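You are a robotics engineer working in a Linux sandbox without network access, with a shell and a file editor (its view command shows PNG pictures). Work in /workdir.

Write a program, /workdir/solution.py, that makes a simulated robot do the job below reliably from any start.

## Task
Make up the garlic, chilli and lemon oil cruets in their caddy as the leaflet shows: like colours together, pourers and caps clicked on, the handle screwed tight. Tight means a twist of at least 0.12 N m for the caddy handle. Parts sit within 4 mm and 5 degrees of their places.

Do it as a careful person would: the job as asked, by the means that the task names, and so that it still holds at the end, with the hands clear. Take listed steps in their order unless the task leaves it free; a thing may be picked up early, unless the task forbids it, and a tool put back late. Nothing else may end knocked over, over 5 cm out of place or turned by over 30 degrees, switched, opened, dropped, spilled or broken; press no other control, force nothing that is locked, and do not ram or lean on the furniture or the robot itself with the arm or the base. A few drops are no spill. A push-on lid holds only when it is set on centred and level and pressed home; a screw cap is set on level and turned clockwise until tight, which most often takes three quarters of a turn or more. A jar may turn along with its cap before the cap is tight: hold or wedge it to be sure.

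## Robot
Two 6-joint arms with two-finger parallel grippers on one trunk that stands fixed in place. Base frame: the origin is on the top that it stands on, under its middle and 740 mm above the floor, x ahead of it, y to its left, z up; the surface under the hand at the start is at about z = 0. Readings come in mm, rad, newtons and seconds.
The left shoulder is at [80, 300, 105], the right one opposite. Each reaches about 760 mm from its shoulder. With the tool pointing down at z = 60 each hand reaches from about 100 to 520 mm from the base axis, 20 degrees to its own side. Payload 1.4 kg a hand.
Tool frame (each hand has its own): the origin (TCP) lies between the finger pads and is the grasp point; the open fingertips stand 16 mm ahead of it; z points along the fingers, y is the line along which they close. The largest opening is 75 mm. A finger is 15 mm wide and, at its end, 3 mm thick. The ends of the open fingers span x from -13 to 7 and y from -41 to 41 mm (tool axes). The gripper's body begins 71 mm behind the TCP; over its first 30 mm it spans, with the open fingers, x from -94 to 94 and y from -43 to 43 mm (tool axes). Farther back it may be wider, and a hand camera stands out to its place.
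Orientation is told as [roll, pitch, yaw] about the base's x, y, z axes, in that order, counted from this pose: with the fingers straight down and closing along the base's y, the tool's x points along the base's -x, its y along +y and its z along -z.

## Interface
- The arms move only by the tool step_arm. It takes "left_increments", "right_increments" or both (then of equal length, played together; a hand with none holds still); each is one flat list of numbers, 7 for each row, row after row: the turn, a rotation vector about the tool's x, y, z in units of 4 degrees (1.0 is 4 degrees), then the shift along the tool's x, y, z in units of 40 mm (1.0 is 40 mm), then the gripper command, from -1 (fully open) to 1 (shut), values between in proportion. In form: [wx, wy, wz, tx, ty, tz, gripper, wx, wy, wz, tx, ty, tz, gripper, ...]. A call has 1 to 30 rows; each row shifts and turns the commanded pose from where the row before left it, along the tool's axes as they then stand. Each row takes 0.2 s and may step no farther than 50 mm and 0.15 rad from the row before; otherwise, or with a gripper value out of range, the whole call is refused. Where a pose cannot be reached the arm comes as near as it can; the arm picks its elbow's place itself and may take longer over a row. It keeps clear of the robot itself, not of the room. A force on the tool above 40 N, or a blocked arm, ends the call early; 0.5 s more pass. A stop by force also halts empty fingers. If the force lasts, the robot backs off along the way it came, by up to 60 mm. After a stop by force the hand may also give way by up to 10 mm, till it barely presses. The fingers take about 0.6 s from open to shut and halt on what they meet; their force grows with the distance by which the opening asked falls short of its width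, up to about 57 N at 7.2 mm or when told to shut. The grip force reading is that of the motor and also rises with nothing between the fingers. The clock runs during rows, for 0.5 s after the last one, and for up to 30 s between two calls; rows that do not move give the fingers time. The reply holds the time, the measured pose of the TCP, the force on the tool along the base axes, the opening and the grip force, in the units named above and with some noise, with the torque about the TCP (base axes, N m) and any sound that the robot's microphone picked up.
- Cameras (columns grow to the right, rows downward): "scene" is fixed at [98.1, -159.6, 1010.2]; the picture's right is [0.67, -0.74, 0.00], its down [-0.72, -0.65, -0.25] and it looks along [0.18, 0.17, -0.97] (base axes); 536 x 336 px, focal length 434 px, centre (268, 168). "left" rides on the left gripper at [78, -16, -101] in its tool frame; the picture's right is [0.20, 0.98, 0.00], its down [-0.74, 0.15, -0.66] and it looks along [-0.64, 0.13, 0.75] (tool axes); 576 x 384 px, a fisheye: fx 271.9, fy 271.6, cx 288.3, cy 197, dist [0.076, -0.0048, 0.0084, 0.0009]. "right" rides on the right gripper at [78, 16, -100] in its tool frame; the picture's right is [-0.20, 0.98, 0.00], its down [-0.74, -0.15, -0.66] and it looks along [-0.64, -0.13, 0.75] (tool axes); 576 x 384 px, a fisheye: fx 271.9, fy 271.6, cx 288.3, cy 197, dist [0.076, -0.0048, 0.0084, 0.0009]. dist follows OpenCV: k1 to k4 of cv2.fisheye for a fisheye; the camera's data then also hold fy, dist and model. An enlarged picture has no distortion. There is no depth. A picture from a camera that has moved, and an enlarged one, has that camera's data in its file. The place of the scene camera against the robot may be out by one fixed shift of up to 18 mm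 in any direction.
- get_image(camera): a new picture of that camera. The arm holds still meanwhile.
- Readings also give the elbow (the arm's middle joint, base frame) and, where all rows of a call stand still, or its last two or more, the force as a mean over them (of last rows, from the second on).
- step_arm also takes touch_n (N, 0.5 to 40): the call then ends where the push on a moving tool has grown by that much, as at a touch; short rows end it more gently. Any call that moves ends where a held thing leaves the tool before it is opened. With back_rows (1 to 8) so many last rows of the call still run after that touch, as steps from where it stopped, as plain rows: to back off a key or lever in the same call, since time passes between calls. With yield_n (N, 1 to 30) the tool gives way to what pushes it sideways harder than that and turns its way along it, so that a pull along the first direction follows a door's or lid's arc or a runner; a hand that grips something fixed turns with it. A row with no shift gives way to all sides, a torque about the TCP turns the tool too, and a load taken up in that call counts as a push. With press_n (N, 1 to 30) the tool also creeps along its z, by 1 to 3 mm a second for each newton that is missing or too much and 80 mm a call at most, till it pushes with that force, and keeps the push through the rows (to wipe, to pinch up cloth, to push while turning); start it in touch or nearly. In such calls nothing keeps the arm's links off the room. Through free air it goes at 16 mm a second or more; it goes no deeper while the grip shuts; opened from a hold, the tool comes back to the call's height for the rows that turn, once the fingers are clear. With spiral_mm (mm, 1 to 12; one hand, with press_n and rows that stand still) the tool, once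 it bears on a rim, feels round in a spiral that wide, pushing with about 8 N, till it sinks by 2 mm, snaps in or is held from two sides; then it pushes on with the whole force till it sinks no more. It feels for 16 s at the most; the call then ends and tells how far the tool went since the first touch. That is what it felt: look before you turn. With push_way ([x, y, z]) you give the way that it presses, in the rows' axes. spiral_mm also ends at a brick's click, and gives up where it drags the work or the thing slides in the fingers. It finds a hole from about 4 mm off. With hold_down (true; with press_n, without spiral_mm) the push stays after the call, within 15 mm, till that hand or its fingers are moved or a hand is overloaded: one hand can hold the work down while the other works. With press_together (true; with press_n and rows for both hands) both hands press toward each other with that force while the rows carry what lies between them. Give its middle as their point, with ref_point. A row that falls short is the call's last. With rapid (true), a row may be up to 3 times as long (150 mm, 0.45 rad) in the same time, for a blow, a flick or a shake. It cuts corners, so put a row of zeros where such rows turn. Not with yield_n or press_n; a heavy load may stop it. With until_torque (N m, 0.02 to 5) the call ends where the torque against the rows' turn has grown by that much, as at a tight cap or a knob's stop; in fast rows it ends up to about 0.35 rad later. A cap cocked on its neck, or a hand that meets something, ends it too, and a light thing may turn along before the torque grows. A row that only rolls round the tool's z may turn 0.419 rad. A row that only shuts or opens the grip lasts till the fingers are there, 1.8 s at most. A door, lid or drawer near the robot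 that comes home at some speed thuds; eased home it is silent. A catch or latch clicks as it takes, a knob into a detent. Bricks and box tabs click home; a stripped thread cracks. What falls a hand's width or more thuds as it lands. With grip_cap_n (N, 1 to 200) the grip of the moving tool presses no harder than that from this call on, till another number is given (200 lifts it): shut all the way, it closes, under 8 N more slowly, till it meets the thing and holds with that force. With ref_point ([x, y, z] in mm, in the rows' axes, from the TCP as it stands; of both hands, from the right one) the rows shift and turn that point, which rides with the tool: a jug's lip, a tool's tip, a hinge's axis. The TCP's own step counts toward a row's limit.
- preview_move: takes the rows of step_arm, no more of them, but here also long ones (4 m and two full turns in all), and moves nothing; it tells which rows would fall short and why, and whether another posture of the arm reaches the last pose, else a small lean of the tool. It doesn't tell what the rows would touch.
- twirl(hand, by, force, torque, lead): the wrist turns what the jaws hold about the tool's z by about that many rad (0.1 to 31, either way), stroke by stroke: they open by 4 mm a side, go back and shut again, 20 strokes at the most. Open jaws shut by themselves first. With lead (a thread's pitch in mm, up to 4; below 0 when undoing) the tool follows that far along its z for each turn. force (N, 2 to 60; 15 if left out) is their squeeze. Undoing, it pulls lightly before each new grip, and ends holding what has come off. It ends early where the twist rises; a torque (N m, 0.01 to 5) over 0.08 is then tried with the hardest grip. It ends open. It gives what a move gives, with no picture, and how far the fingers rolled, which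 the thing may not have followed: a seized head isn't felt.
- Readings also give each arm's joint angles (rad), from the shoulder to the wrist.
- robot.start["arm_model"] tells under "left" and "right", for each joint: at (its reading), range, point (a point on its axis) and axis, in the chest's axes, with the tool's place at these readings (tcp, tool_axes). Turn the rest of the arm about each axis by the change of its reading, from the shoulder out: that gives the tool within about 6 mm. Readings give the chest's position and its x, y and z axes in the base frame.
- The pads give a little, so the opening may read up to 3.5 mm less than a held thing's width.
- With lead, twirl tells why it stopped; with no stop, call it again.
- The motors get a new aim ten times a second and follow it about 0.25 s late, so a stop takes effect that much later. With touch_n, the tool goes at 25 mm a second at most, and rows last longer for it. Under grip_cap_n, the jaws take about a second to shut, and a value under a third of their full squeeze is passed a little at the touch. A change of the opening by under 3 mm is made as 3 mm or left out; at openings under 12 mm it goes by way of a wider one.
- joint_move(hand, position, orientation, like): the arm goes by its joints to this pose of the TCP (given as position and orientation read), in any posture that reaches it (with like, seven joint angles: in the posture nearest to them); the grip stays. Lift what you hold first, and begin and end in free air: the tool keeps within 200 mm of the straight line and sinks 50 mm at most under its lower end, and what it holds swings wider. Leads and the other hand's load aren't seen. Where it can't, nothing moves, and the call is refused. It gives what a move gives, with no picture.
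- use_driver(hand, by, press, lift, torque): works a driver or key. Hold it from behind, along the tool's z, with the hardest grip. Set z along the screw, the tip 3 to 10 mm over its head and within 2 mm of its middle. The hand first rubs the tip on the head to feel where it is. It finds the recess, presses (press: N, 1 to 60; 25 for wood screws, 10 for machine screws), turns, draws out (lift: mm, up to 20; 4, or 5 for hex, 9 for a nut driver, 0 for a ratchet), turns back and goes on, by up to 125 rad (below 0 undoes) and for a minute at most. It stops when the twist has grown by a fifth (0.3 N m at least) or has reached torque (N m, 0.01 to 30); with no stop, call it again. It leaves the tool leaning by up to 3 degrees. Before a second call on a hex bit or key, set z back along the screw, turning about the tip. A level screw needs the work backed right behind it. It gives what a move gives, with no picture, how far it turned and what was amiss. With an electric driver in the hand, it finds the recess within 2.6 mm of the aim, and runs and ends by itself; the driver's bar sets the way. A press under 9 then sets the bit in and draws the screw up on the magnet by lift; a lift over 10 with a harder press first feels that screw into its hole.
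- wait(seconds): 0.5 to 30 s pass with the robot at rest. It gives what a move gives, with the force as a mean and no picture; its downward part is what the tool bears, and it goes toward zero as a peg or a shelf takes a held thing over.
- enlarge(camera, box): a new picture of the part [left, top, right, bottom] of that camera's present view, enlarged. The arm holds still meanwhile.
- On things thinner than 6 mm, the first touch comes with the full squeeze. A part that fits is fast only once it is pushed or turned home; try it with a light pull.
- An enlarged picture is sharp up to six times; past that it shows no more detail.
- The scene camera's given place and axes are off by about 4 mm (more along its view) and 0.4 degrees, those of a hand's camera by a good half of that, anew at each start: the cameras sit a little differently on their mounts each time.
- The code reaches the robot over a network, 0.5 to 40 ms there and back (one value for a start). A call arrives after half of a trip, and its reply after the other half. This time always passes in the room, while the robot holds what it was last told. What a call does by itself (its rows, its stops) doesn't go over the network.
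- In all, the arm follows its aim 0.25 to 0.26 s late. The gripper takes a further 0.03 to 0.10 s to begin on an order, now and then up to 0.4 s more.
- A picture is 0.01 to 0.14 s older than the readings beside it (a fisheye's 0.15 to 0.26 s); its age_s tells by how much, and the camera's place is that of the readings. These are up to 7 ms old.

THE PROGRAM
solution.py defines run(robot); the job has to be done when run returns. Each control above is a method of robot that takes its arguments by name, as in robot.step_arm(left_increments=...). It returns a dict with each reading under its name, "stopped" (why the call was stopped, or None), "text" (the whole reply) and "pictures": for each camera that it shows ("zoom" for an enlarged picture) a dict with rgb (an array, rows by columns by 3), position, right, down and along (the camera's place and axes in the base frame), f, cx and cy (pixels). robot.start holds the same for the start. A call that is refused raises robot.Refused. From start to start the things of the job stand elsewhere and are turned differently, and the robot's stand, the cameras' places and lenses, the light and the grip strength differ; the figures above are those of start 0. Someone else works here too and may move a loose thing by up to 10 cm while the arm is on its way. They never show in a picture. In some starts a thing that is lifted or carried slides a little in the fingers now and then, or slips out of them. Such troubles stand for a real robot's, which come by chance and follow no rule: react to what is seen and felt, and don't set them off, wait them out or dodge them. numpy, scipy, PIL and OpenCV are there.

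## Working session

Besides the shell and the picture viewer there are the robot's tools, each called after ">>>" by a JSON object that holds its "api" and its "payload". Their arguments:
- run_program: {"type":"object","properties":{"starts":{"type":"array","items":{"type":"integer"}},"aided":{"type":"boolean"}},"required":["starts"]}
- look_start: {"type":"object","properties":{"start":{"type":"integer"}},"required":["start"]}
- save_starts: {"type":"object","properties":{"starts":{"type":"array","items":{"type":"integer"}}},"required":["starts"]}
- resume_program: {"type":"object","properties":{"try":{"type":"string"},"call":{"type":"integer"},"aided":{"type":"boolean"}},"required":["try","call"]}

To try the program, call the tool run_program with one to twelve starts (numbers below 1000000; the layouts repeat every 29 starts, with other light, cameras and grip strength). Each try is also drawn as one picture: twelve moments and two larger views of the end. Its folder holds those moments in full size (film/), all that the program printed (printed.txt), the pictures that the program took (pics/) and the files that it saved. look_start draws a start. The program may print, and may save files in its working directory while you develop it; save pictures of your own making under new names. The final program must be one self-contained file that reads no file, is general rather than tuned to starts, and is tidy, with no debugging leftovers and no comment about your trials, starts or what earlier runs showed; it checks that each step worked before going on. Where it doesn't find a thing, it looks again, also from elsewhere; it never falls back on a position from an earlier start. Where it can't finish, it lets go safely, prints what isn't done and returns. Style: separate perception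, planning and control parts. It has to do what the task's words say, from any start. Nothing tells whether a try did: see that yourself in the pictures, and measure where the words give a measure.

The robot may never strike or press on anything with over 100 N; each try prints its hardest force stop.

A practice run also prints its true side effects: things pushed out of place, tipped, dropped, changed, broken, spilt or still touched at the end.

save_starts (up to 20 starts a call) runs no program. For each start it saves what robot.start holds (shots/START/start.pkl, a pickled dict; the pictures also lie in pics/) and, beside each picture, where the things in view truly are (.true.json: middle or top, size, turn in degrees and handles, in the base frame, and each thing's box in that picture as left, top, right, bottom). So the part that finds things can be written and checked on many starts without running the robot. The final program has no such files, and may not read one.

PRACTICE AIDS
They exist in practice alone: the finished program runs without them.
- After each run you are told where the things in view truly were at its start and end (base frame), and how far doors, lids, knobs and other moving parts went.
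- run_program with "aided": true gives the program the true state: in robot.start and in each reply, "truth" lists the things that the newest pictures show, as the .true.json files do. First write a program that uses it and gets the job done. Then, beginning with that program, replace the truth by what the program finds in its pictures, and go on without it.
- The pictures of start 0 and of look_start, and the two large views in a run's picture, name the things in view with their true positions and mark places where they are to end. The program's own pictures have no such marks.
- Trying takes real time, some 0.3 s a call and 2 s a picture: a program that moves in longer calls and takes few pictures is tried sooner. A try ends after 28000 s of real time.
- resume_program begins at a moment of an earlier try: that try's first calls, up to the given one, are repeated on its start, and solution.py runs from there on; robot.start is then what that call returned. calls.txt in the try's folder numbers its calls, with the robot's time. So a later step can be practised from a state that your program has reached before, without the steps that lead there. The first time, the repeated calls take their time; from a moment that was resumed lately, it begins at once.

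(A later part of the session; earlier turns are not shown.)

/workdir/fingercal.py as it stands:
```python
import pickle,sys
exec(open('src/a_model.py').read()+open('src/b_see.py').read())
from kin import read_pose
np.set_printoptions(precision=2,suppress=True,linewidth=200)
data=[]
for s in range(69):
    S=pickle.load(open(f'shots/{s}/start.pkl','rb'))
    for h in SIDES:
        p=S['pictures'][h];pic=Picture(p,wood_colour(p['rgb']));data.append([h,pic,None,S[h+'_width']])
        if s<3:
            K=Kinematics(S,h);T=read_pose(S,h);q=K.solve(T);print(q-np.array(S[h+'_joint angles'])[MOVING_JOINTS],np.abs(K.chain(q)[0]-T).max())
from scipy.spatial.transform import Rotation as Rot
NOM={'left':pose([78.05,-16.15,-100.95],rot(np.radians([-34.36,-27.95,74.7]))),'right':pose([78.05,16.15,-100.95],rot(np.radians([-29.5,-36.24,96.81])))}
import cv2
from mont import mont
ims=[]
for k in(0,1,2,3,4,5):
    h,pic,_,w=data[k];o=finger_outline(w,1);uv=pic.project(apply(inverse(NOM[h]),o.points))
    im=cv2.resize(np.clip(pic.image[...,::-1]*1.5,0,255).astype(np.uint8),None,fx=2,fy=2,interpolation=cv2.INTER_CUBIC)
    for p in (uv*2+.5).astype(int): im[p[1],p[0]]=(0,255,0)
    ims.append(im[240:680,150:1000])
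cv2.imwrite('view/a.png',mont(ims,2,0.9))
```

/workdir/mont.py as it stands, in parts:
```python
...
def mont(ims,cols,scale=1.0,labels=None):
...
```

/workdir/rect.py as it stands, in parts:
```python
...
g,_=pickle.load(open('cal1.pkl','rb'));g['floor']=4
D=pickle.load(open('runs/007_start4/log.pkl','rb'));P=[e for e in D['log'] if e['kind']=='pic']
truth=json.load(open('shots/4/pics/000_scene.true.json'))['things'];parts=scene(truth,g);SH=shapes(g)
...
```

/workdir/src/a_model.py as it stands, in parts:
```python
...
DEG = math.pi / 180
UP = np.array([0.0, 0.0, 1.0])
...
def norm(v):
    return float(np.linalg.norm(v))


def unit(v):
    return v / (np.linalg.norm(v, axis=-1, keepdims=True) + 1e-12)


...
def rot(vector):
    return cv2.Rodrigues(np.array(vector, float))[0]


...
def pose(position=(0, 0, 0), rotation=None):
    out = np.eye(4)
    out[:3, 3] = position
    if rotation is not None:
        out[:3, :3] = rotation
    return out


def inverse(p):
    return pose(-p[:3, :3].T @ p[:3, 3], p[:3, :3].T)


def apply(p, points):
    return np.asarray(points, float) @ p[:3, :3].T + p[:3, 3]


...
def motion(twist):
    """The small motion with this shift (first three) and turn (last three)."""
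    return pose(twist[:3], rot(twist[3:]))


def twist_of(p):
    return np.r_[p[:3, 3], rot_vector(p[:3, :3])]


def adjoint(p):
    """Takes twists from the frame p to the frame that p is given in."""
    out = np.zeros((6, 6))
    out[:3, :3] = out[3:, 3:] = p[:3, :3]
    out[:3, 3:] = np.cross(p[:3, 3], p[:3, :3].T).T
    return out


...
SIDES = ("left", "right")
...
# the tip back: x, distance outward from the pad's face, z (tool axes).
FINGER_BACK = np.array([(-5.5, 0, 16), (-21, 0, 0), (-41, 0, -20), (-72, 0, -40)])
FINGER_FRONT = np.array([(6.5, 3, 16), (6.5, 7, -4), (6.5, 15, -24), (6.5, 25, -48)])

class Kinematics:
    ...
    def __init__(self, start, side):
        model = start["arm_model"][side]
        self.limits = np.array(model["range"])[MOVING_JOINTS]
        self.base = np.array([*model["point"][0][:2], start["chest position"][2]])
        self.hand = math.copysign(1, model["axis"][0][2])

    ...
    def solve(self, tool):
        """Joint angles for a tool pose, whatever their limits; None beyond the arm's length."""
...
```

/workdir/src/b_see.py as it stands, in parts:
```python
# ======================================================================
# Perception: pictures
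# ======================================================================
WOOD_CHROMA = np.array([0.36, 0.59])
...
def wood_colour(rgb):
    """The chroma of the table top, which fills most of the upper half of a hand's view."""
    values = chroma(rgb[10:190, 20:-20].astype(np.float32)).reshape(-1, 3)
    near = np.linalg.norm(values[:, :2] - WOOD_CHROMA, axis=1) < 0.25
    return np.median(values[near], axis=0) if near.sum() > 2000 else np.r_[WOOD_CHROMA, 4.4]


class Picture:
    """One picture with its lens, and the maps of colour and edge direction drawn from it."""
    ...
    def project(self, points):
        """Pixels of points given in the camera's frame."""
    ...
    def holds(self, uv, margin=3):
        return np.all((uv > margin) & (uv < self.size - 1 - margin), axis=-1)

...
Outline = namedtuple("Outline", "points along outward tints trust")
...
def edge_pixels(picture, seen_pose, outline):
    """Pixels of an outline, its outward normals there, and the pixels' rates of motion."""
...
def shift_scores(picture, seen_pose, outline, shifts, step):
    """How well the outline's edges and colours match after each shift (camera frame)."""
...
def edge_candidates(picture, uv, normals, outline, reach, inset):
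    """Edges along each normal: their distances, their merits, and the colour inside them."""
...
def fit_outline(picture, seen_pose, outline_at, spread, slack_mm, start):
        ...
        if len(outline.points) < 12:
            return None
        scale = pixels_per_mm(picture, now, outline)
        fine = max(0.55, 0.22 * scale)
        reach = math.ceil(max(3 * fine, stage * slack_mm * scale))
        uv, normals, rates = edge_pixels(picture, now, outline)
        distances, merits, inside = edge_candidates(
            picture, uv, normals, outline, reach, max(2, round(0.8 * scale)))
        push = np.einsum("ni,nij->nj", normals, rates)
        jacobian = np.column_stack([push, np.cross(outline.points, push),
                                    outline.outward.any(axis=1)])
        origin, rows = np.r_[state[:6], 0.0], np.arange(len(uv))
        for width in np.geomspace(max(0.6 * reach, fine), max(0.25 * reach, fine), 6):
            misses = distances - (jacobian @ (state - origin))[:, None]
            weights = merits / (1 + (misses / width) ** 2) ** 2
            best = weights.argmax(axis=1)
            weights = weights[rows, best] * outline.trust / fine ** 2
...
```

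View /workdir/start0/pics/000_scene.png

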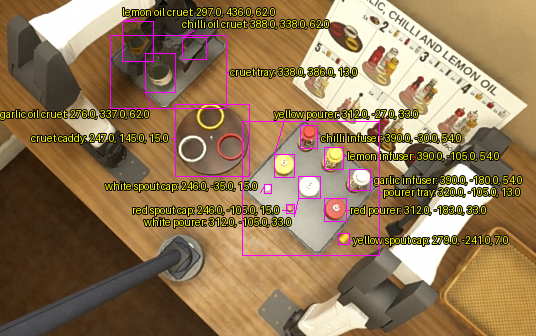

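```bash
cd /workdir && python3 fingercal.py && cat showlog.py mont.py && ls runs runs/007_start4 runs/007_start4/film | head -60; cat shots/0/pics/000_scene.true.json | head -c 2500
```

```text
[ 0.  0. -0.  0. -0.  0.] 2.842170943040401e-14
[-0. -0. -0.  0. -0.  0.] 5.684341886080802e-14
[-0.  0. -0.  0. -0. -0.] 1.1368683772161603e-13
[ 0.  0. -0.  0. -0.  0.] 5.684341886080802e-14
[-0.  0. -0.  0.  0.  0.] 5.684341886080802e-14
[-0. -0. -0. -0. -0.  0.] 1.1368683772161603e-13
import pickle,cv2,sys
from mont import mont
L=pickle.load(open(sys.argv[1]+'/log.pkl','rb'))['log']
P=[e for e in L if e['kind']=='pic']
idx=eval(sys.argv[4]) if len(sys.argv)>4 else range(len(P))
cv2.imwrite('view/a.png' if len(sys.argv)<6 else sys.argv[5],mont([P[i]['pic']['rgb'][::-1,::-1,::-1].copy() for i in idx],int(sys.argv[2]),float(sys.argv[3]),[f"{i} {P[i]['tag']}" for i in idx]))
print(len(P))
import sys,cv2,numpy as np
def mont(ims,cols,scale=1.0,labels=None):
    ims=[cv2.imread(i) if isinstance(i,str) else i for i in ims]
    ims=[cv2.resize(i,None,fx=scale,fy=scale,interpolation=cv2.INTER_AREA if scale<1 else cv2.INTER_CUBIC) for i in ims]
    h=max(i.shape[0] for i in ims); w=max(i.shape[1] for i in ims)
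    rows=(len(ims)+cols-1)//cols
    o=np.zeros((rows*h,cols*w,3),np.uint8)
    for k,i in enumerate(ims):
        r,c=divmod(k,cols); o[r*h:r*h+i.shape[0],c*w:c*w+i.shape[1]]=i
        if labels: cv2.putText(o,str(labels[k]),(c*w+3,r*h+14),0,0.5,(0,255,0),1)
    return o
if __name__=='__main__':
    import os
    out,cols,scale=sys.argv[1],int(sys.argv[2]),float(sys.argv[3])
    fs=sys.argv[4:]
    cv2.imwrite(out,mont(fs,cols,scale,[os.path.basename(f)[:-4] for f in fs]))
runs:
002_start1
004_start0
005_start4
006_start21
006_start4
007_start4

runs/007_start4:
calls.txt
film
film.png
log.pkl
pics
printed.txt
solution.py

runs/007_start4/film:
00_0s.png
01_6s.png
02_12s.png
03_20s.png
04_27s.png
05_32s.png
06_37s.png
07_43s.png
08_50s.png
09_58s.png
10_66s.png
11_69s.png
{"time_s": 0.0, "things": [{"name": "cruet caddy", "centre": [247.0, 145.0, 15.0], "size": [176.0, 176.0, 30.0], "yaw": 76.0, "tilt": 0, "foot_top_z": [0.0, 30.0], "box": [175, 104, 249, 176]}, {"name": "garlic oil cruet", "centre": [276.0, 337.0, 62.0], "size": [52.0, 52.0, 115.0], "yaw": -89.0, "tilt": 0, "foot_top_z": [4.0, 119.0], "box": [145, 53, 175, 92]}, {"name": "garlic infuser", "centre": [390.0, -180.0, 54.0], "size": [36.0, 36.0, 99.0], "yaw": -90.0, "tilt": 0, "foot_top_z": [4.0, 103.0], "box": [349, 169, 370, 190]}, {"name": "chilli oil cruet", "centre": [388.0, 338.0, 62.0], "size": [52.0, 52.0, 115.0], "yaw": -89.0, "tilt": 0, "foot_top_z": [4.0, 119.0], "box": [182, 37, 206, 59]}, {"name": "chilli infuser", "centre": [390.0, -30.0, 54.0], "size": [36.0, 36.0, 99.0], "yaw": -90.0, "tilt": 0, "foot_top_z": [4.0, 103.0], "box": [300, 125, 317, 148]}, {"name": "lemon oil cruet", "centre": [297.0, 436.0, 62.0], "size": [52.0, 52.0, 115.0], "yaw": -89.0, "tilt": 0, "foot_top_z": [4.0, 119.0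], "box": [122, 21, 153, 61]}, {"name": "lemon infuser", "centre": [390.0, -105.0, 54.0], "size": [36.0, 36.0, 99.0], "yaw": -90.0, "tilt": 0, "foot_top_z": [4.0, 103.0], "box": [324, 147, 343, 169]}, {"name": "white pourer", "centre": [312.0, -105.0, 33.0], "size": [47.0, 47.0, 58.0], "yaw": -90.0, "tilt": 0, "foot_top_z": [4.0, 62.0], "box": [298, 176, 320, 198]}, {"name": "white spout cap", "centre": [246.0, -35.0, 15.0], "size": [16.0, 16.0, 22.0], "yaw": -90.0, "tilt": 0, "foot_top_z": [4.0, 26.0], "box": [264, 184, 271, 193]}, {"name": "red pourer", "centre": [312.0, -183.0, 33.0], "size": [47.0, 47.0, 58.0], "yaw": -90.0, "tilt": 0, "foot_top_z": [4.0, 62.0], "box": [324, 198, 346, 221]}, {"name": "red spout cap", "centre": [246.0, -105.0, 15.0], "size": [16.0, 16.0, 22.0], "yaw": -90.0, "tilt": 0, "foot_top_z": [4.0, 26.0], "box": [286, 204, 294, 213]}, {"name": "yellow pourer", "centre": [312.0, -27.0, 33.0], "size": [47.0, 47.0, 58.0], "yaw": -90.0, "tilt": 0, "foot_top_z": [4.0, 62.0], "box": [274, 154, 294, 177]}, {"name": "yellow spout cap", "centre": [279.0, -241.0, 7.0], "size": [16.0, 16.0, 22.0], "yaw": -93.0, "tilt": 90, "foot_top_z": [-3.0, 18.0], "box": [338, 233, 349, 244]}, {"name": "caddy handle", "centre": [402.0, 437.0, 114.0], "size": [28.0, 28.0, 220.0], "yaw": -89.0, "tilt": 0, "foot_top_z": [4.0, 224.0]}, {"name": "cruet tray", "centre": [338.0, 386.0, 13.0], "size": [200.0, 230.0, 26.0], "yaw": -89.0, "tilt": 0, "foot_top_z": [0.0
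```

View /workdir/view/a.png

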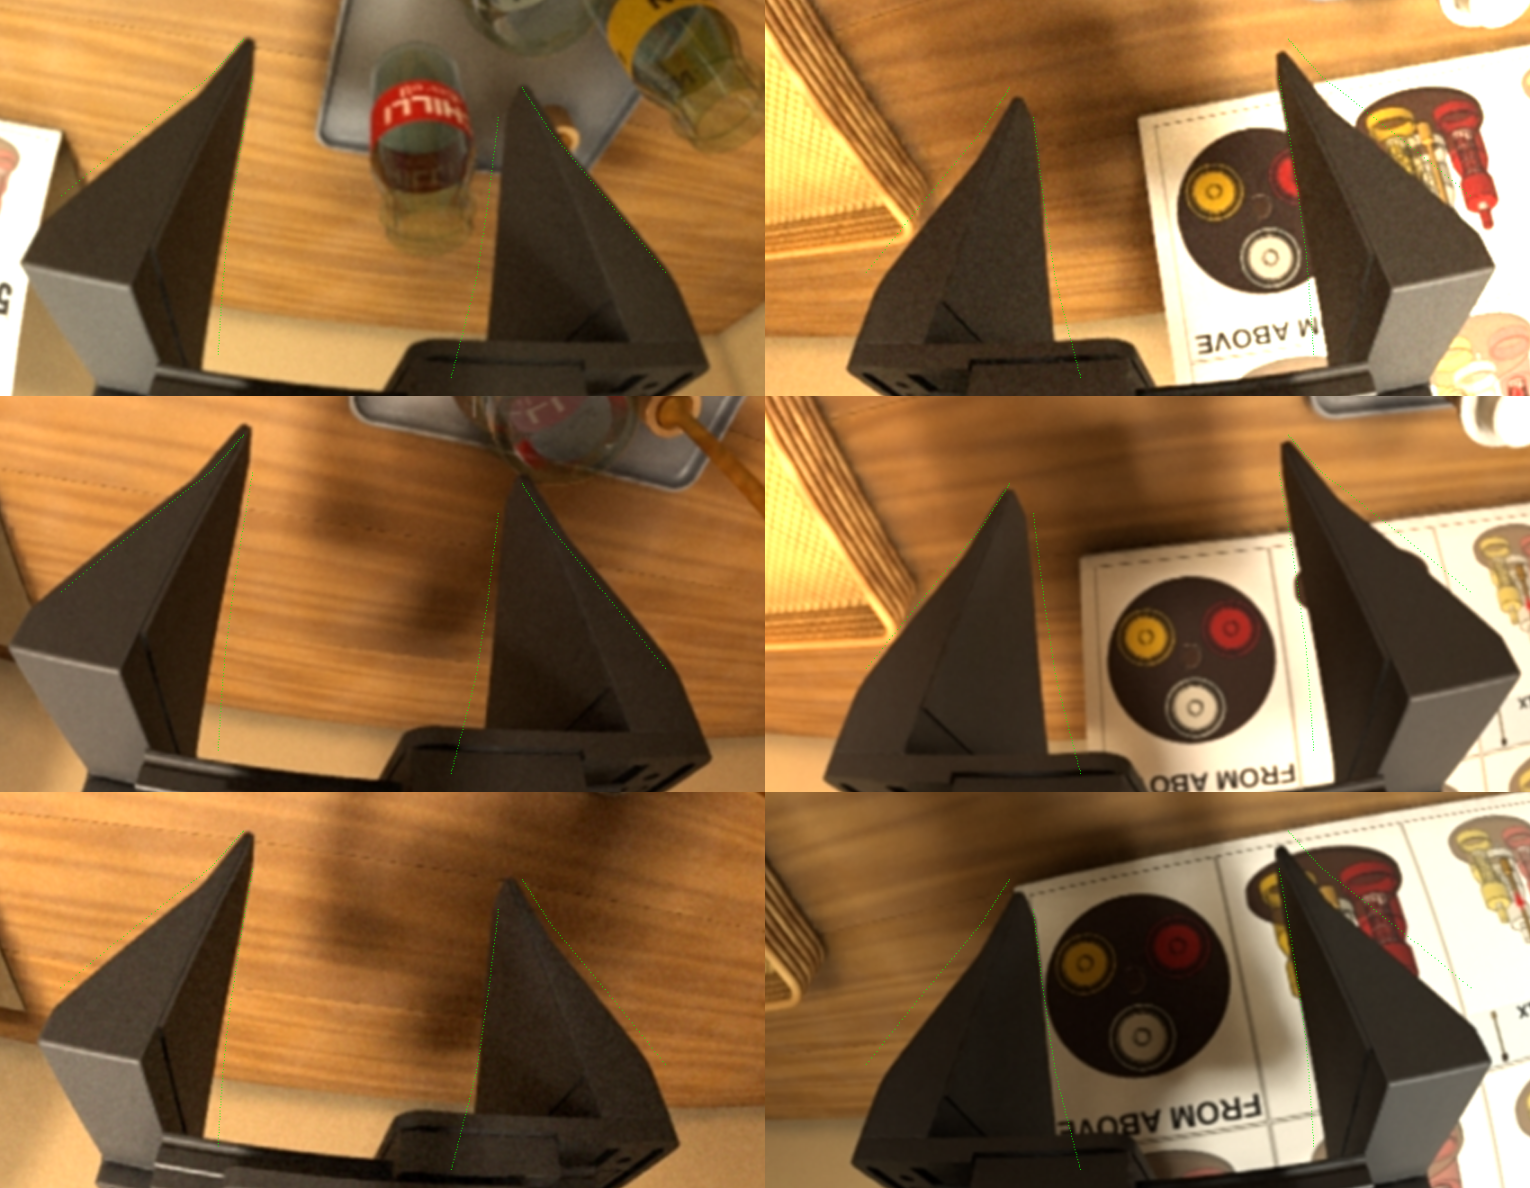

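```bash
cd /workdir && cat > fingercal.py <<'EOF'
import pickle,sys
exec(open('src/a_model.py').read()+open('src/b_see.py').read())
np.set_printoptions(precision=2,suppress=True,linewidth=200)
from mont import mont
NOM={'left':pose([78.05,-16.15,-100.95],rot(np.radians([-34.36,-27.95,74.7]))),'right':pose([78.05,16.15,-100.95],rot(np.radians([-29.5,-36.24,96.81])))}
data=[];G=[]
for s in range(69):
    S=pickle.load(open(f'shots/{s}/start.pkl','rb'))
    for h in SIDES:
        p=S['pictures'][h];G.append((h,[(Picture(p,wood_colour(p['rgb'])),S[h+'_width'],1.)]))
L=[e for e in pickle.load(open('runs/007_start4/log.pkl','rb'))['log'] if e['kind']=='pic']
for h in SIDES:
    ps=[(Picture(e['pic'],np.r_[WOOD_CHROMA,4.4]),e['read'][h+'_width'],8.) for e in L[10:18] if e['cam']==h]
    print(h,[(p[1],p[0].focal[0]) for p in ps])
    if ps:G.append((h,ps))
V=np.array([(-5.5,0,16),(-12,.5,9),(-21,1,0),(-41,3,-20),(-62,5,-34),(6.5,3,16),(6.5,4.5,6),(6.5,7,-4),(6.5,15,-24),(6.5,21,-38)],float)
V0=V.copy();SEG=[(0,1,0),(1,2,0),(2,3,0),(3,4,0),(5,6,1),(6,7,1),(7,8,1),(8,9,1)]
def outl(w):
    P=[];A=[];O=[];B=[]
    for a,b,k in SEG:
        n=int(norm(V[b]-V[a])/1.2)+1;f=(np.arange(n)+.5)/n
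        for m in(np.array([1,1,1]),np.array([1,-1,1])):
            P.append((V[a]+f[:,None]*(V[b]-V[a])+[0,w/2,0])*m);A.append(np.tile(unit((V[b]-V[a])*m),(n,1)));O.append(np.tile(unit(np.array([(-1,-1,1),(0,1,0)][k])*m),(n,1)))
            Bm=np.zeros((n,3,V.size))
            for c in range(3):Bm[:,c,3*a+c]=(1-f)*m[c];Bm[:,c,3*b+c]=f*m[c]
            B.append(Bm)
    P=np.vstack(P);return Outline(P,np.vstack(A),np.vstack(O),np.zeros(len(P),int),np.ones(len(P))),np.vstack(B)
def cov(h):
    A=adjoint(NOM[h]);return A@np.diag([2.5**2]*3+[(.3*DEG)**2]*3)@A.T
X=[np.zeros(7) for g in G]
# coarse start
for i,(h,ps) in enumerate(G):
    pic,w,_=ps[0];o,_=outl(w);sp=inverse(NOM[h])
    sh=np.array(list(itertools.product(np.arange(-7,7.1,1),np.arange(-7,7.1,1),(-4,0,4))))
    sc=shift_scores(pic,sp,o,sh,1.);X[i][:3]=sp[:3,:3].T@sh[sc.argmax()]
for it,wd in enumerate([4,3,3,2,2,1.5,1,1,.8,.8]):
    H=np.eye(V.size)/3.**2;g=H@(V0-V).ravel();keep=[];res=[]
    for c in (2,17):H[c,c]+=100;g[c]+=100*(V0-V).ravel()[c]
    for i,(h,ps) in enumerate(G):
        Pr=np.linalg.inv(np.block([[cov(h),np.zeros((6,1))],[np.zeros(6),.25**2]]));Hx=Pr.copy();gx=-Pr@X[i];Hxv=np.zeros((7,V.size))
        for pic,w,wt in ps:
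            o,B=outl(w);sp=inverse(NOM[h])@motion(X[i][:6]);uv,n,r=edge_pixels(pic,sp,o);k=pic.focal[0]/272
            d,m,_=edge_candidates(pic,uv,n,o,math.ceil(2.5*wd*k),2);d=d-X[i][6]
            W=m/(1+(d/(wd*k))**2)**2;b=W.argmax(1);rows=np.arange(len(b));W=W[rows,b]*pic.holds(uv)*wt/k**2;d=d[rows,b]
            push=np.einsum('ni,nij->nj',n,r);Jx=np.column_stack([push,np.cross(o.points,push),np.ones(len(d))]);Jv=np.einsum('ni,nij->nj',push,B)
            Hx+=Jx.T@(Jx*W[:,None]);Hxv+=Jx.T@(Jv*W[:,None]);H+=Jv.T@(Jv*W[:,None]);gx+=Jx.T@(W*d);g+=Jv.T@(W*d);res.append(np.median(abs(d))/k)
        Hi=np.linalg.inv(Hx);H-=Hxv.T@Hi@Hxv;g-=Hxv.T@Hi@gx;keep.append((Hi,Hxv,gx))
    dv=np.linalg.solve(H,g) if it else 0*g;V+=dv.reshape(-1,3)
    for i,(Hi,Hxv,gx) in enumerate(keep):X[i]+=Hi@(gx-Hxv@dv)
    print(it,np.median(res),np.max(res))
print(V)
for h in SIDES:
    E=np.array([np.r_[twist_of(inverse(NOM[h])@inverse(motion(x[:6]))@NOM[h]),x[6]] for x,g in zip(X,G) if g[0]==h]);E[:,3:6]/=DEG
    print(h,E.mean(0),E.std(0))
ims=[]
for i,j in[(0,0),(1,0),(4,0),(5,0)]+[(len(G)-1,j) for j in range(len(G[-1][1]))][:8]:
    h,ps=G[i];pic,w,_=ps[j];o,_=outl(w);uv=pic.project(apply(inverse(NOM[h])@motion(X[i][:6]),o.points))
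    im=cv2.resize(np.clip(pic.image[...,::-1]*1.5,0,255).astype(np.uint8),None,fx=2,fy=2,interpolation=cv2.INTER_CUBIC)
    for p in (uv*2+.5).astype(int): cv2.circle(im,tuple(p),1,(0,255,0),-1)
    ims.append(im[240:680,150:1000] if pic.fisheye is not None else cv2.resize(im,(440,440),interpolation=cv2.INTER_AREA))
cv2.imwrite('view/a.png',mont(ims,3,0.65))
EOF
time python3 fingercal.py
```

```text
left [(75.1, np.float64(649.1)), (48.8, np.float64(649.1)), (22.9, np.float64(649.1)), (0.0, np.float64(649.1))]
right [(75.1, np.float64(649.1)), (48.8, np.float64(649.1)), (22.9, np.float64(649.1)), (0.0, np.float64(649.1))]
0 0.8748513942501219 1.6040776171812288
1 0.33439615630574004 1.3211306370823468
2 0.1703366503061055 1.4446431987344566
3 0.10224574462330135 1.0400335177538482
4 0.09244360084781228 1.0297182618284728
5 0.09659343673483177 0.9235938602442277
6 0.09116828945815104 0.6511666153055117
7 0.08338888998750794 0.6002114436432648
8 0.07996942384039607 0.6279051588843438
9 0.0790070306325423 0.5927079998458636
[[ -5.52   0.33  15.98]
 [ -6.02   0.27  15.53]
 [-18.57   0.27   1.61]
 [-39.52   1.68 -21.64]
 [-56.     2.84 -39.63]
 [  5.69   0.06  15.99]
 [  5.4    2.94  14.91]
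 [  5.54   7.65 -11.88]
 [  5.72  12.38 -23.71]
 [  5.69  18.79 -38.93]]
left [-0.11 -0.14 -0.12 -0.01  0.02  0.04 -0.  ] [1.51 1.46 2.56 0.1  0.08 0.12 0.08]
right [ 0.12  0.04  0.34  0.01  0.03 -0.   -0.  ] [1.2  1.24 2.97 0.1  0.07 0.12 0.08]
real	0m23.015s
user	0m20.069s
sys	0m3.072s
```

View /workdir/view/a.png

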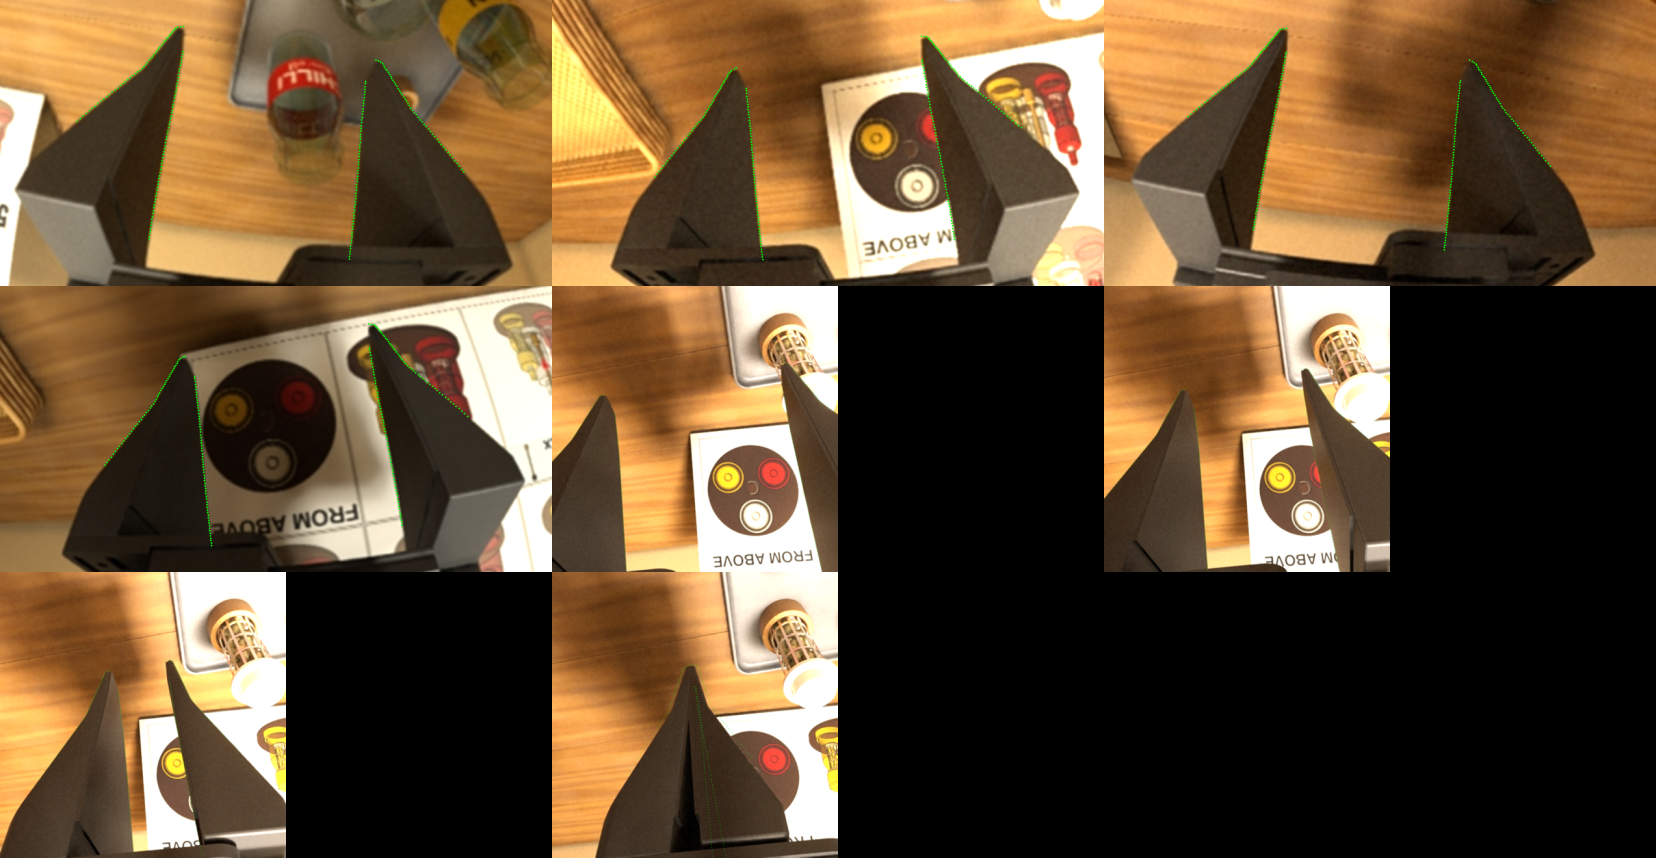

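```bash
cd /workdir && python3 - <<'EOF'
import re
s=open('src/a_model.py').read()
s=s.replace("FINGER_BACK = np.array([(-5.5, 0, 16), (-21, 0, 0), (-41, 0, -20), (-72, 0, -40)])","FINGER_BACK = np.array([(-5.6, 0.3, 16), (-18.6, 0.27, 1.6), (-39.5, 1.7, -21.6), (-56, 2.84, -39.6)])")
s=s.replace("FINGER_FRONT = np.array([(6.5, 3, 16), (6.5, 7, -4), (6.5, 15, -24), (6.5, 25, -48)])","FINGER_FRONT = np.array([(5.4, 2.94, 14.9), (5.55, 7.65, -11.9), (5.7, 12.4, -23.7), (5.7, 18.8, -39)])")
open('src/a_model.py','w').write(s)
import json,glob,numpy as np,pickle
for st in range(29):
    T={}
    for f in glob.glob(f'shots/{st}/pics/*.true.json'):
        for t in json.load(open(f))['things']:T[t['name']]=t
    c=T.get('yellow spout cap');tr=T.get('pourer tray')
    if c and tr:
        a=np.radians(tr['yaw']);d=np.array(c['centre'][:2])-tr['centre'][:2];l=[d@[np.cos(a),np.sin(a)],d@[-np.sin(a),np.cos(a)]]
        print(st,c['centre'],c['yaw'],c['tilt'],'tray',tr['centre'][:2],tr['size'][:2],tr['yaw'],'local',np.round(l),'caddy',T['cruet caddy']['centre'][:2] if 'cruet caddy' in T else None)
print(T.keys())
S=pickle.load(open('shots/0/start.pkl','rb'));print(np.degrees(S['arm_model']['left']['range']).round(1).tolist(),np.degrees(S['arm_model']['right']['range']).round(1).tolist())
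EOF
python3 showlog.py runs/006_start4 3 0.9 "[0,3,8,14,20,26,32,38,44]"
```

```text
0 [279.0, -241.0, 7.0] -93.0 90 tray [320.0, -105.0] [240.0, 230.0] -90.0 local [136. -41.] caddy [247.0, 145.0]
1 [248.0, -149.0, 12.0] -61.0 90 tray [320.0, -105.0] [240.0, 230.0] -90.0 local [ 44. -72.] caddy [251.0, 138.0]
4 [235.0, -206.0, 12.0] -35.0 90 tray [320.0, -105.0] [240.0, 230.0] -90.0 local [101. -85.] caddy [294.0, 166.0]
5 [222.0, -247.0, 12.0] -114.0 90 tray [320.0, -155.0] [240.0, 230.0] -90.0 local [ 92. -98.] caddy [372.0, 93.0]
7 [222.0, -279.0, 12.0] 113.0 90 tray [320.0, -205.0] [240.0, 230.0] -90.0 local [ 74. -98.] caddy [279.0, 53.0]
10 [246.0, -255.0, 12.0] -93.0 90 tray [320.0, -155.0] [240.0, 230.0] -90.0 local [100. -74.] caddy [318.0, 66.0]
11 [237.0, -144.0, 12.0] -52.0 90 tray [320.0, -105.0] [240.0, 230.0] -90.0 local [ 39. -83.] caddy [325.0, 150.0]
12 [265.0, -137.0, 12.0] 51.0 90 tray [317.0, -103.0] [240.0, 230.0] -88.0 local [ 32. -53.] caddy [305.0, 142.0]
13 [253.0, -194.0, 12.0] 35.0 90 tray [320.0, -105.0] [240.0, 230.0] -90.0 local [ 89. -67.] caddy [344.0, 181.0]
14 [179.0, -194.0, 12.0] -115.0 90 tray [270.0, -155.0] [240.0, 230.0] -90.0 local [ 39. -91.] caddy [285.0, 89.0]
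15 [254.0, -161.0, 12.0] -94.0 90 tray [315.0, -119.0] [240.0, 230.0] -91.0 local [ 43. -60.] caddy [383.0, 153.0]
17 [258.0, -215.0, 11.0] 99.0 90 tray [318.0, -110.0] [240.0, 230.0] -90.0 local [105. -60.] caddy [325.0, 140.0]
18 [246.0, -275.0, 15.0] -90.0 0 tray [320.0, -205.0] [240.0, 230.0] -90.0 local [ 70. -74.] caddy [269.0, 35.0]
19 [259.0, -183.0, 12.0] 19.0 90 tray [318.0, -101.0] [240.0, 230.0] -91.0 local [ 83. -58.] caddy [346.0, 151.0]
20 [237.0, -157.0, 12.0] -83.0 90 tray [316.0, -117.0] [240.0, 230.0] -88.0 local [ 37. -80.] caddy [241.0, 164.0]
22 [219.0, -520.0, 11.0] 165.0 90 tray [317.0, -418.0] [240.0, 230.0] -90.0 local [102. -98.] caddy [233.0, -155.0]
24 [225.0, -138.0, 12.0] -174.0 90 tray [320.0, -105.0] [240.0, 230.0] -90.0 local [ 33. -95.] caddy [367.0, 167.0]
28 [201.0, -355.0, 12.0] 88.0 90 tray [270.0, -255.0] [240.0, 230.0] -90.0 local [100. -69.] caddy [181.0, -14.0]
dict_keys(['cruet caddy', 'garlic oil cruet', 'garlic infuser', 'chilli oil cruet', 'chilli infuser', 'lemon oil cruet', 'lemon infuser', 'white pourer', 'white spout cap', 'red pourer', 'red spout cap', 'yellow pourer', 'yellow spout cap', 'caddy handle', 'leaflet', 'pourer tray'])
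[[-148.0, 173.0], [-88.0, 118.0], [0.0, 0.0], [2.0, 175.0], [-88.0, 88.0], [2.0, 178.0], [-118.0, 118.0]] [[-148.0, 173.0], [-88.0, 118.0], [0.0, 0.0], [2.0, 175.0], [-88.0, 88.0], [2.0, 178.0], [-118.0, 118.0]]
48
```

View /workdir/view/a.png

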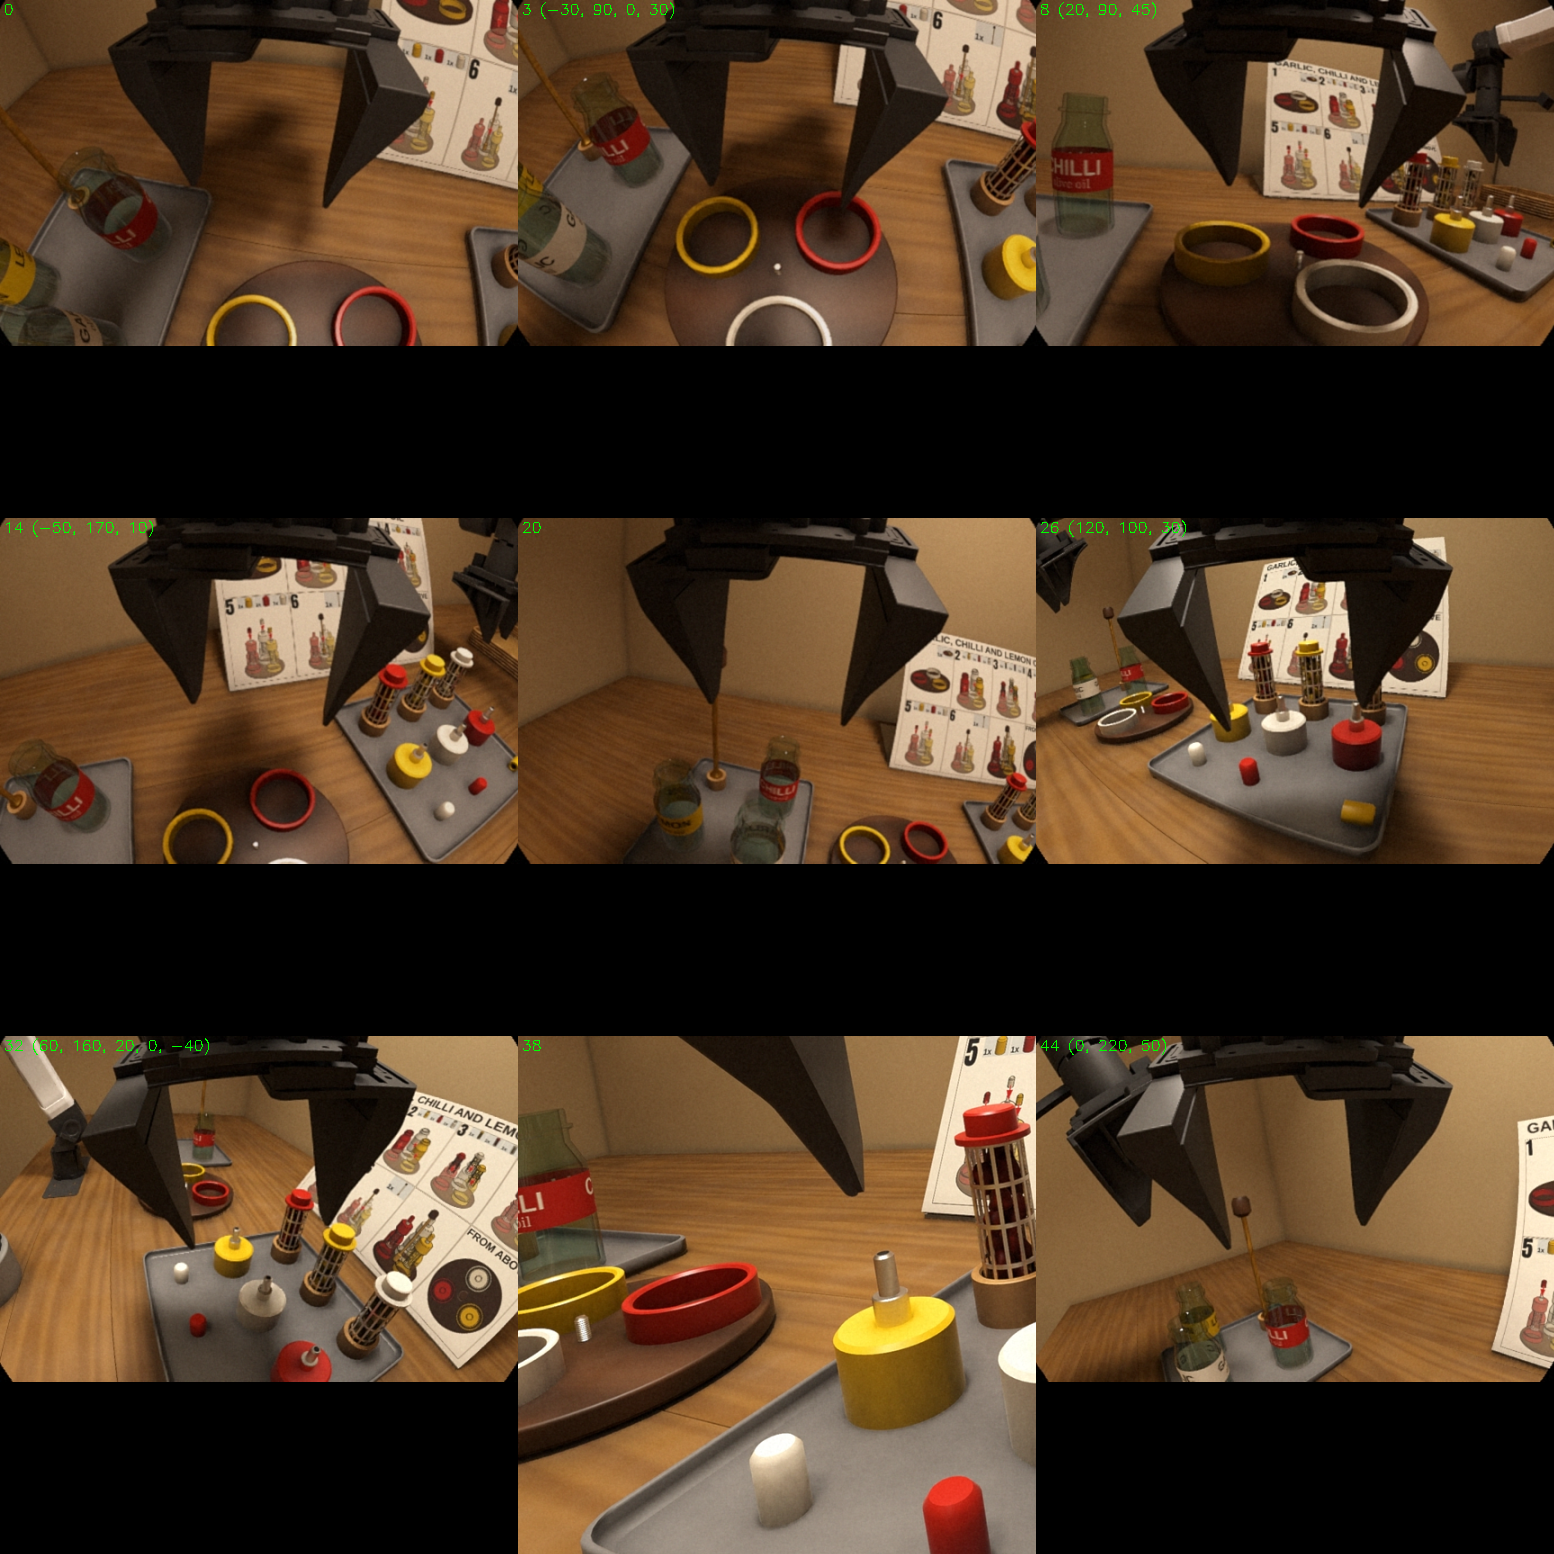

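```bash
cd /workdir && cat > truth.py <<'EOF'
import json,glob
def truth(st):
    T={}
    for s in (st%29+58,st%29+29,st%29):
        for f in glob.glob(f'/workdir/shots/{s}/pics/*.true.json'):
            for t in json.load(open(f))['things']:T[t['name']]=t
    return T
EOF
python3 - <<'EOF'
from truth import truth
import numpy as np,pickle
names=set()
for st in range(29):
    T=truth(st);names|=set(T)
    g=lambda n:[int(v) for v in T[n]['centre'][:2]] if n in T else None
    S=pickle.load(open(f'shots/{st}/start.pkl','rb'))
    L=T.get('leaflet');c=T.get('yellow spout cap')
    print(st,'leaf',g('leaflet'),L and (L['yaw'],L['size'][1]),'ptray',g('pourer tray'),'ctray',g('cruet tray'),'caddy',g('cruet caddy'),'hd',g('caddy handle'),'cap',g('yellow spout cap'),c and c['yaw'],'L',np.round(S['left_position']).astype(int),'R',np.round(S['right_position']).astype(int))
print(names)
EOF
cat cal2.py
```

```text
0 leaf None None ptray [320, -105] ctray [338, 386] caddy [247, 145] hd [402, 437] cap [279, -241] -93.0 L [304 297 147] R [ 398 -297  125]
1 leaf None None ptray [320, -105] ctray [320, 385] caddy [251, 138] hd [385, 435] cap [248, -149] -61.0 L [400 298 122] R [ 398 -297  120]
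2 leaf [543, -165] (-89.0, 193.0) ptray None ctray [270, 334] caddy [183, 116] hd [337, 381] cap [173, -227] 168.0 L [399 297 126] R [ 397 -297  120]
3 leaf [583, -192] (-93.0, 193.0) ptray None ctray [320, 385] caddy [336, 141] hd [385, 435] cap [223, -180] -144.0 L [397 297 130] R [ 398 -297  121]
4 leaf None None ptray [320, -105] ctray [320, 385] caddy [294, 166] hd [385, 435] cap [235, -206] -35.0 L [389 220 114] R [ 397 -297  121]
5 leaf None None ptray [320, -155] ctray [320, 335] caddy [372, 93] hd [385, 385] cap [222, -247] -114.0 L [398 297 126] R [ 397 -297  118]
6 leaf [582, -182] (-83.0, 193.0) ptray None ctray [326, 379] caddy [301, 136] hd [395, 423] cap [270, -263] -102.0 L [398 297 127] R [ 399 -297  128]
7 leaf None None ptray [320, -205] ctray [332, 292] caddy [279, 53] hd [391, 349] cap [222, -279] 113.0 L [299 243 131] R [ 395 -297  125]
8 leaf [533, -208] (-90.0, 193.0) ptray None ctray [272, 341] caddy [287, 92] hd [331, 398] cap [220, -312] 90.0 L [398 297 122] R [ 398 -297  122]
9 leaf [585, -191] (-96.0, 193.0) ptray None ctray [320, 385] caddy [276, 152] hd [385, 435] cap [193, -184] -175.0 L [399 297 120] R [ 398 -297  119]
10 leaf None None ptray [320, -155] ctray [321, 313] caddy [318, 66] hd [392, 353] cap [246, -255] -93.0 L [298 243 132] R [ 397 -297  121]
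11 leaf None None ptray [320, -105] ctray [313, 377] caddy [325, 150] hd [382, 421] cap [237, -144] -52.0 L [398 298 104] R [ 398 -298  126]
12 leaf None None ptray [317, -103] ctray [328, 376] caddy [305, 142] hd [401, 413] cap [265, -137] 51.0 L [397 298 115] R [ 396 -297  123]
13 leaf None None ptray [320, -105] ctray [324, 390] caddy [344, 181] hd [389, 440] cap [253, -194] 35.0 L [398 297 135] R [ 399 -297  127]
14 leaf None None ptray [270, -155] ctray [290, 327] caddy [285, 89] hd [351, 382] cap [179, -194] -115.0 L [399 297 111] R [ 398 -297  120]
15 leaf None None ptray [315, -119] ctray [320, 385] caddy [383, 153] hd [385, 435] cap [254, -161] -94.0 L [397 297 127] R [ 399 -298  128]
16 leaf [538, -121] (-86.0, 193.0) ptray None ctray [277, 372] caddy [228, 148] hd [341, 423] cap [198, -241] -92.0 L [394 297 113] R [ 398 -297  119]
17 leaf None None ptray [318, -110] ctray [321, 376] caddy [325, 140] hd [389, 423] cap [258, -215] 99.0 L [397 298 104] R [ 398 -297  119]
18 leaf [601, -182] (-87.0, 193.0) ptray [320, -205] ctray None caddy [269, 35] hd [402, 340] cap [246, -275] -90.0 L [237 461 131] R [ 398 -297  124]
19 leaf None None ptray [318, -101] ctray [318, 386] caddy [346, 151] hd [385, 434] cap [259, -183] 19.0 L [396 296 113] R [ 398 -297  120]
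20 leaf None None ptray [316, -117] ctray [324, 388] caddy [241, 164] hd [389, 437] cap [237, -157] -83.0 L [388 220 124] R [ 398 -297  120]
21 leaf [579, -150] (-97.0, 193.0) ptray None ctray [320, 385] caddy [275, 150] hd [385, 435] cap [218, -183] -42.0 L [388 220 118] R [ 398 -297  120]
22 leaf None None ptray [317, -418] ctray [328, 82] caddy [233, -155] hd [384, 143] cap [219, -520] 165.0 L [397 297 114] R [ 188 -628  120]
23 leaf [534, -178] (-83.0, 193.0) ptray None ctray [279, 315] caddy [175, 91] hd [349, 357] cap [185, -243] -120.0 L [398 298 132] R [ 398 -297  123]
24 leaf [608, -137] (-87.0, 193.0) ptray [320, -105] ctray [320, 385] caddy [367, 167] hd [385, 435] cap [225, -138] -174.0 L [398 298 121] R [ 398 -297  121]
25 leaf [539, -189] (-92.0, 193.0) ptray None ctray [277, 313] caddy [270, 100] hd [342, 363] cap [142, -241] -16.0 L [395 298 119] R [ 399 -297  114]
26 leaf [534, -188] (-90.0, 193.0) ptray None ctray [269, 286] caddy [192, 47] hd [337, 332] cap [199, -359] 85.0 L [397 298 123] R [ 397 -298  116]
27 leaf [582, -180] (-86.0, 193.0) ptray None ctray [314, 367] caddy [346, 125] hd [384, 410] cap [215, -199] -13.0 L [398 297 112] R [ 398 -297  121]
28 leaf [538, -223] (-85.0, 193.0) ptray [270, -255] ctray None caddy [181, -14] hd [335, 286] cap [201, -355] 88.0 L [396 298 118] R [ 398 -297  125]
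{'cruet tray', 'chilli oil cruet', 'yellow spout cap', 'white pourer', 'leaflet', 'lemon oil cruet', 'garlic oil cruet', 'cruet caddy', 'lemon infuser', 'garlic infuser', 'pourer tray', 'red pourer', 'chilli infuser', 'yellow pourer', 'white spout cap', 'caddy handle', 'red spout cap'}
from cal0 import *
from scipy.optimize import least_squares
g,cams=pickle.load(open('cal1.pkl','rb'))
def grav(ch,q):
    T,P,A=ch.fk(q,True)
    coms=[(P[1]+P[2])/2,(P[2]+P[3])/2,(P[3]+P[4])/2,T[:3,3]-100*T[:3,2]];m=[1.2,.9,.6,1.0];first=[1,2,3,5]
    tau=np.zeros(6)
    for c,mm,f in zip(coms,m,first):
        for j in range(f+1): tau[j]+=np.cross((c-P[j])/1000,[0,0,-9.81*mm])@A[j]
    return tau
for st in(4,21):
    D=pickle.load(open(f'runs/006_start{st}/log.pkl','rb'));P=[e for e in D['log'] if e['kind']=='pic']
    for h in('left','right'):
        ch=Chain(D['start'],h);rows=[];prev=None;sg=np.zeros(6)
        for i,e in enumerate(P):
            if e['cam']!=h: continue
            q=np.array(e['read'][h+'_joint angles'])[J]
            if prev is not None: sg=np.where(np.abs(q-prev)>.01,np.sign(q-prev),sg)
            prev=q
            if i in(0,20,21,22,43,44,8): continue
            v=View(e['pic']);T,Pp,A=ch.fk(q,True);c=cams[st,i]
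            Jm=np.vstack([np.cross(A,v.pose[:3,3]-Pp).T,A.T]);R=v.pose[:3,:3]
            M=np.block([[R,np.zeros((3,3))],[np.zeros((3,3)),R]])
            y=np.r_[c[:3,3]-v.pose[:3,3],logm(c[:3,:3]@R.T)]
            rows.append((i,Jm,M,y,grav(ch,q),sg.copy()))
        W=np.array([1/.4]*3+[1/.002]*3)
        for name in('off','off+grav','off+grav+sign','off+grav+sign+dir'):
            def A_(r):
                i,Jm,M,y,tau,sg=r;c=[Jm,M]
                if 'grav' in name: c.append(Jm*tau)
                if 'sign' in name: c.append(Jm*np.tanh(tau/.05))
                if 'dir' in name: c.append(Jm*sg)
                return np.hstack(c)
            A=np.vstack([A_(r)*W[:,None] for r in rows]);y=np.concatenate([r[3]*W for r in rows])
            pr=np.r_[[.03]*6,[2]*3,[.004]*3,[.01]*(A.shape[1]-12)]
            x=np.linalg.solve(A.T@A+np.diag(pr**-2.),A.T@y);res=((y-A@x).reshape(-1,6)/W);res[:,3:]*=57.3
            xx=x*57.3;xx[6:9]=x[6:9]
            print(st,h,name,'rms',res.std(0));print('    ',xx.reshape(-1,6).round(2).tolist())
```

```bash
cd /workdir && cat > traycal.py <<'EOF'
import pickle,sys
exec(open('src/a_model.py').read()+open('src/b_see.py').read())
from truth import truth
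from mont import mont
g,cams=pickle.load(open('cal1.pkl','rb'))
D=pickle.load(open('runs/006_start4/log.pkl','rb'));P=[e for e in D['log'] if e['kind']=='pic']
T=truth(4);t=T['pourer tray'];W=pose([*t['centre'][:2],0],rot(UP*t['yaw']*DEG))
ims=[]
for i,box in((38,None),(26,(280,20,500,160)),(32,(280,20,500,160))):
    pic=Picture(P[i]['pic'],np.r_[WOOD_CHROMA,4.4]);C=cams[4,i];k=2 if box is None else 5
    im=cv2.resize(np.clip(P[i]['pic']['rgb'][...,::-1]*1.5,0,255).astype(np.uint8),None,fx=k,fy=k,interpolation=cv2.INTER_CUBIC)
    for a,b,z,col in((120,115,0,(0,255,0)),(120,115,10,(0,0,255)),(116,111,10,(255,0,255)),(116,111,4,(255,255,0))):
        s=np.linspace(-1,1,70);pts=np.vstack([np.c_[a*s,sg*b+0*s,z+0*s] for sg in(-1,1)]+[np.c_[sg*a+0*s,b*s,z+0*s] for sg in(-1,1)])
        for p in (pic.project(apply(inverse(C)@W,pts))+.5)*k: cv2.circle(im,tuple(np.clip(p,-9,9999).astype(int)),1,col,-1)
    if box is None: im=im[:600,:1100]
    else:
        x=576-500 if i==26 else 250;im=im[0:700,x*5:x*5+1100]
    ims.append(im[::-1,::-1].copy())
cv2.imwrite('view/a.png',mont(ims,2,0.75))
EOF
python3 traycal.py
```

```text
(no output)
```

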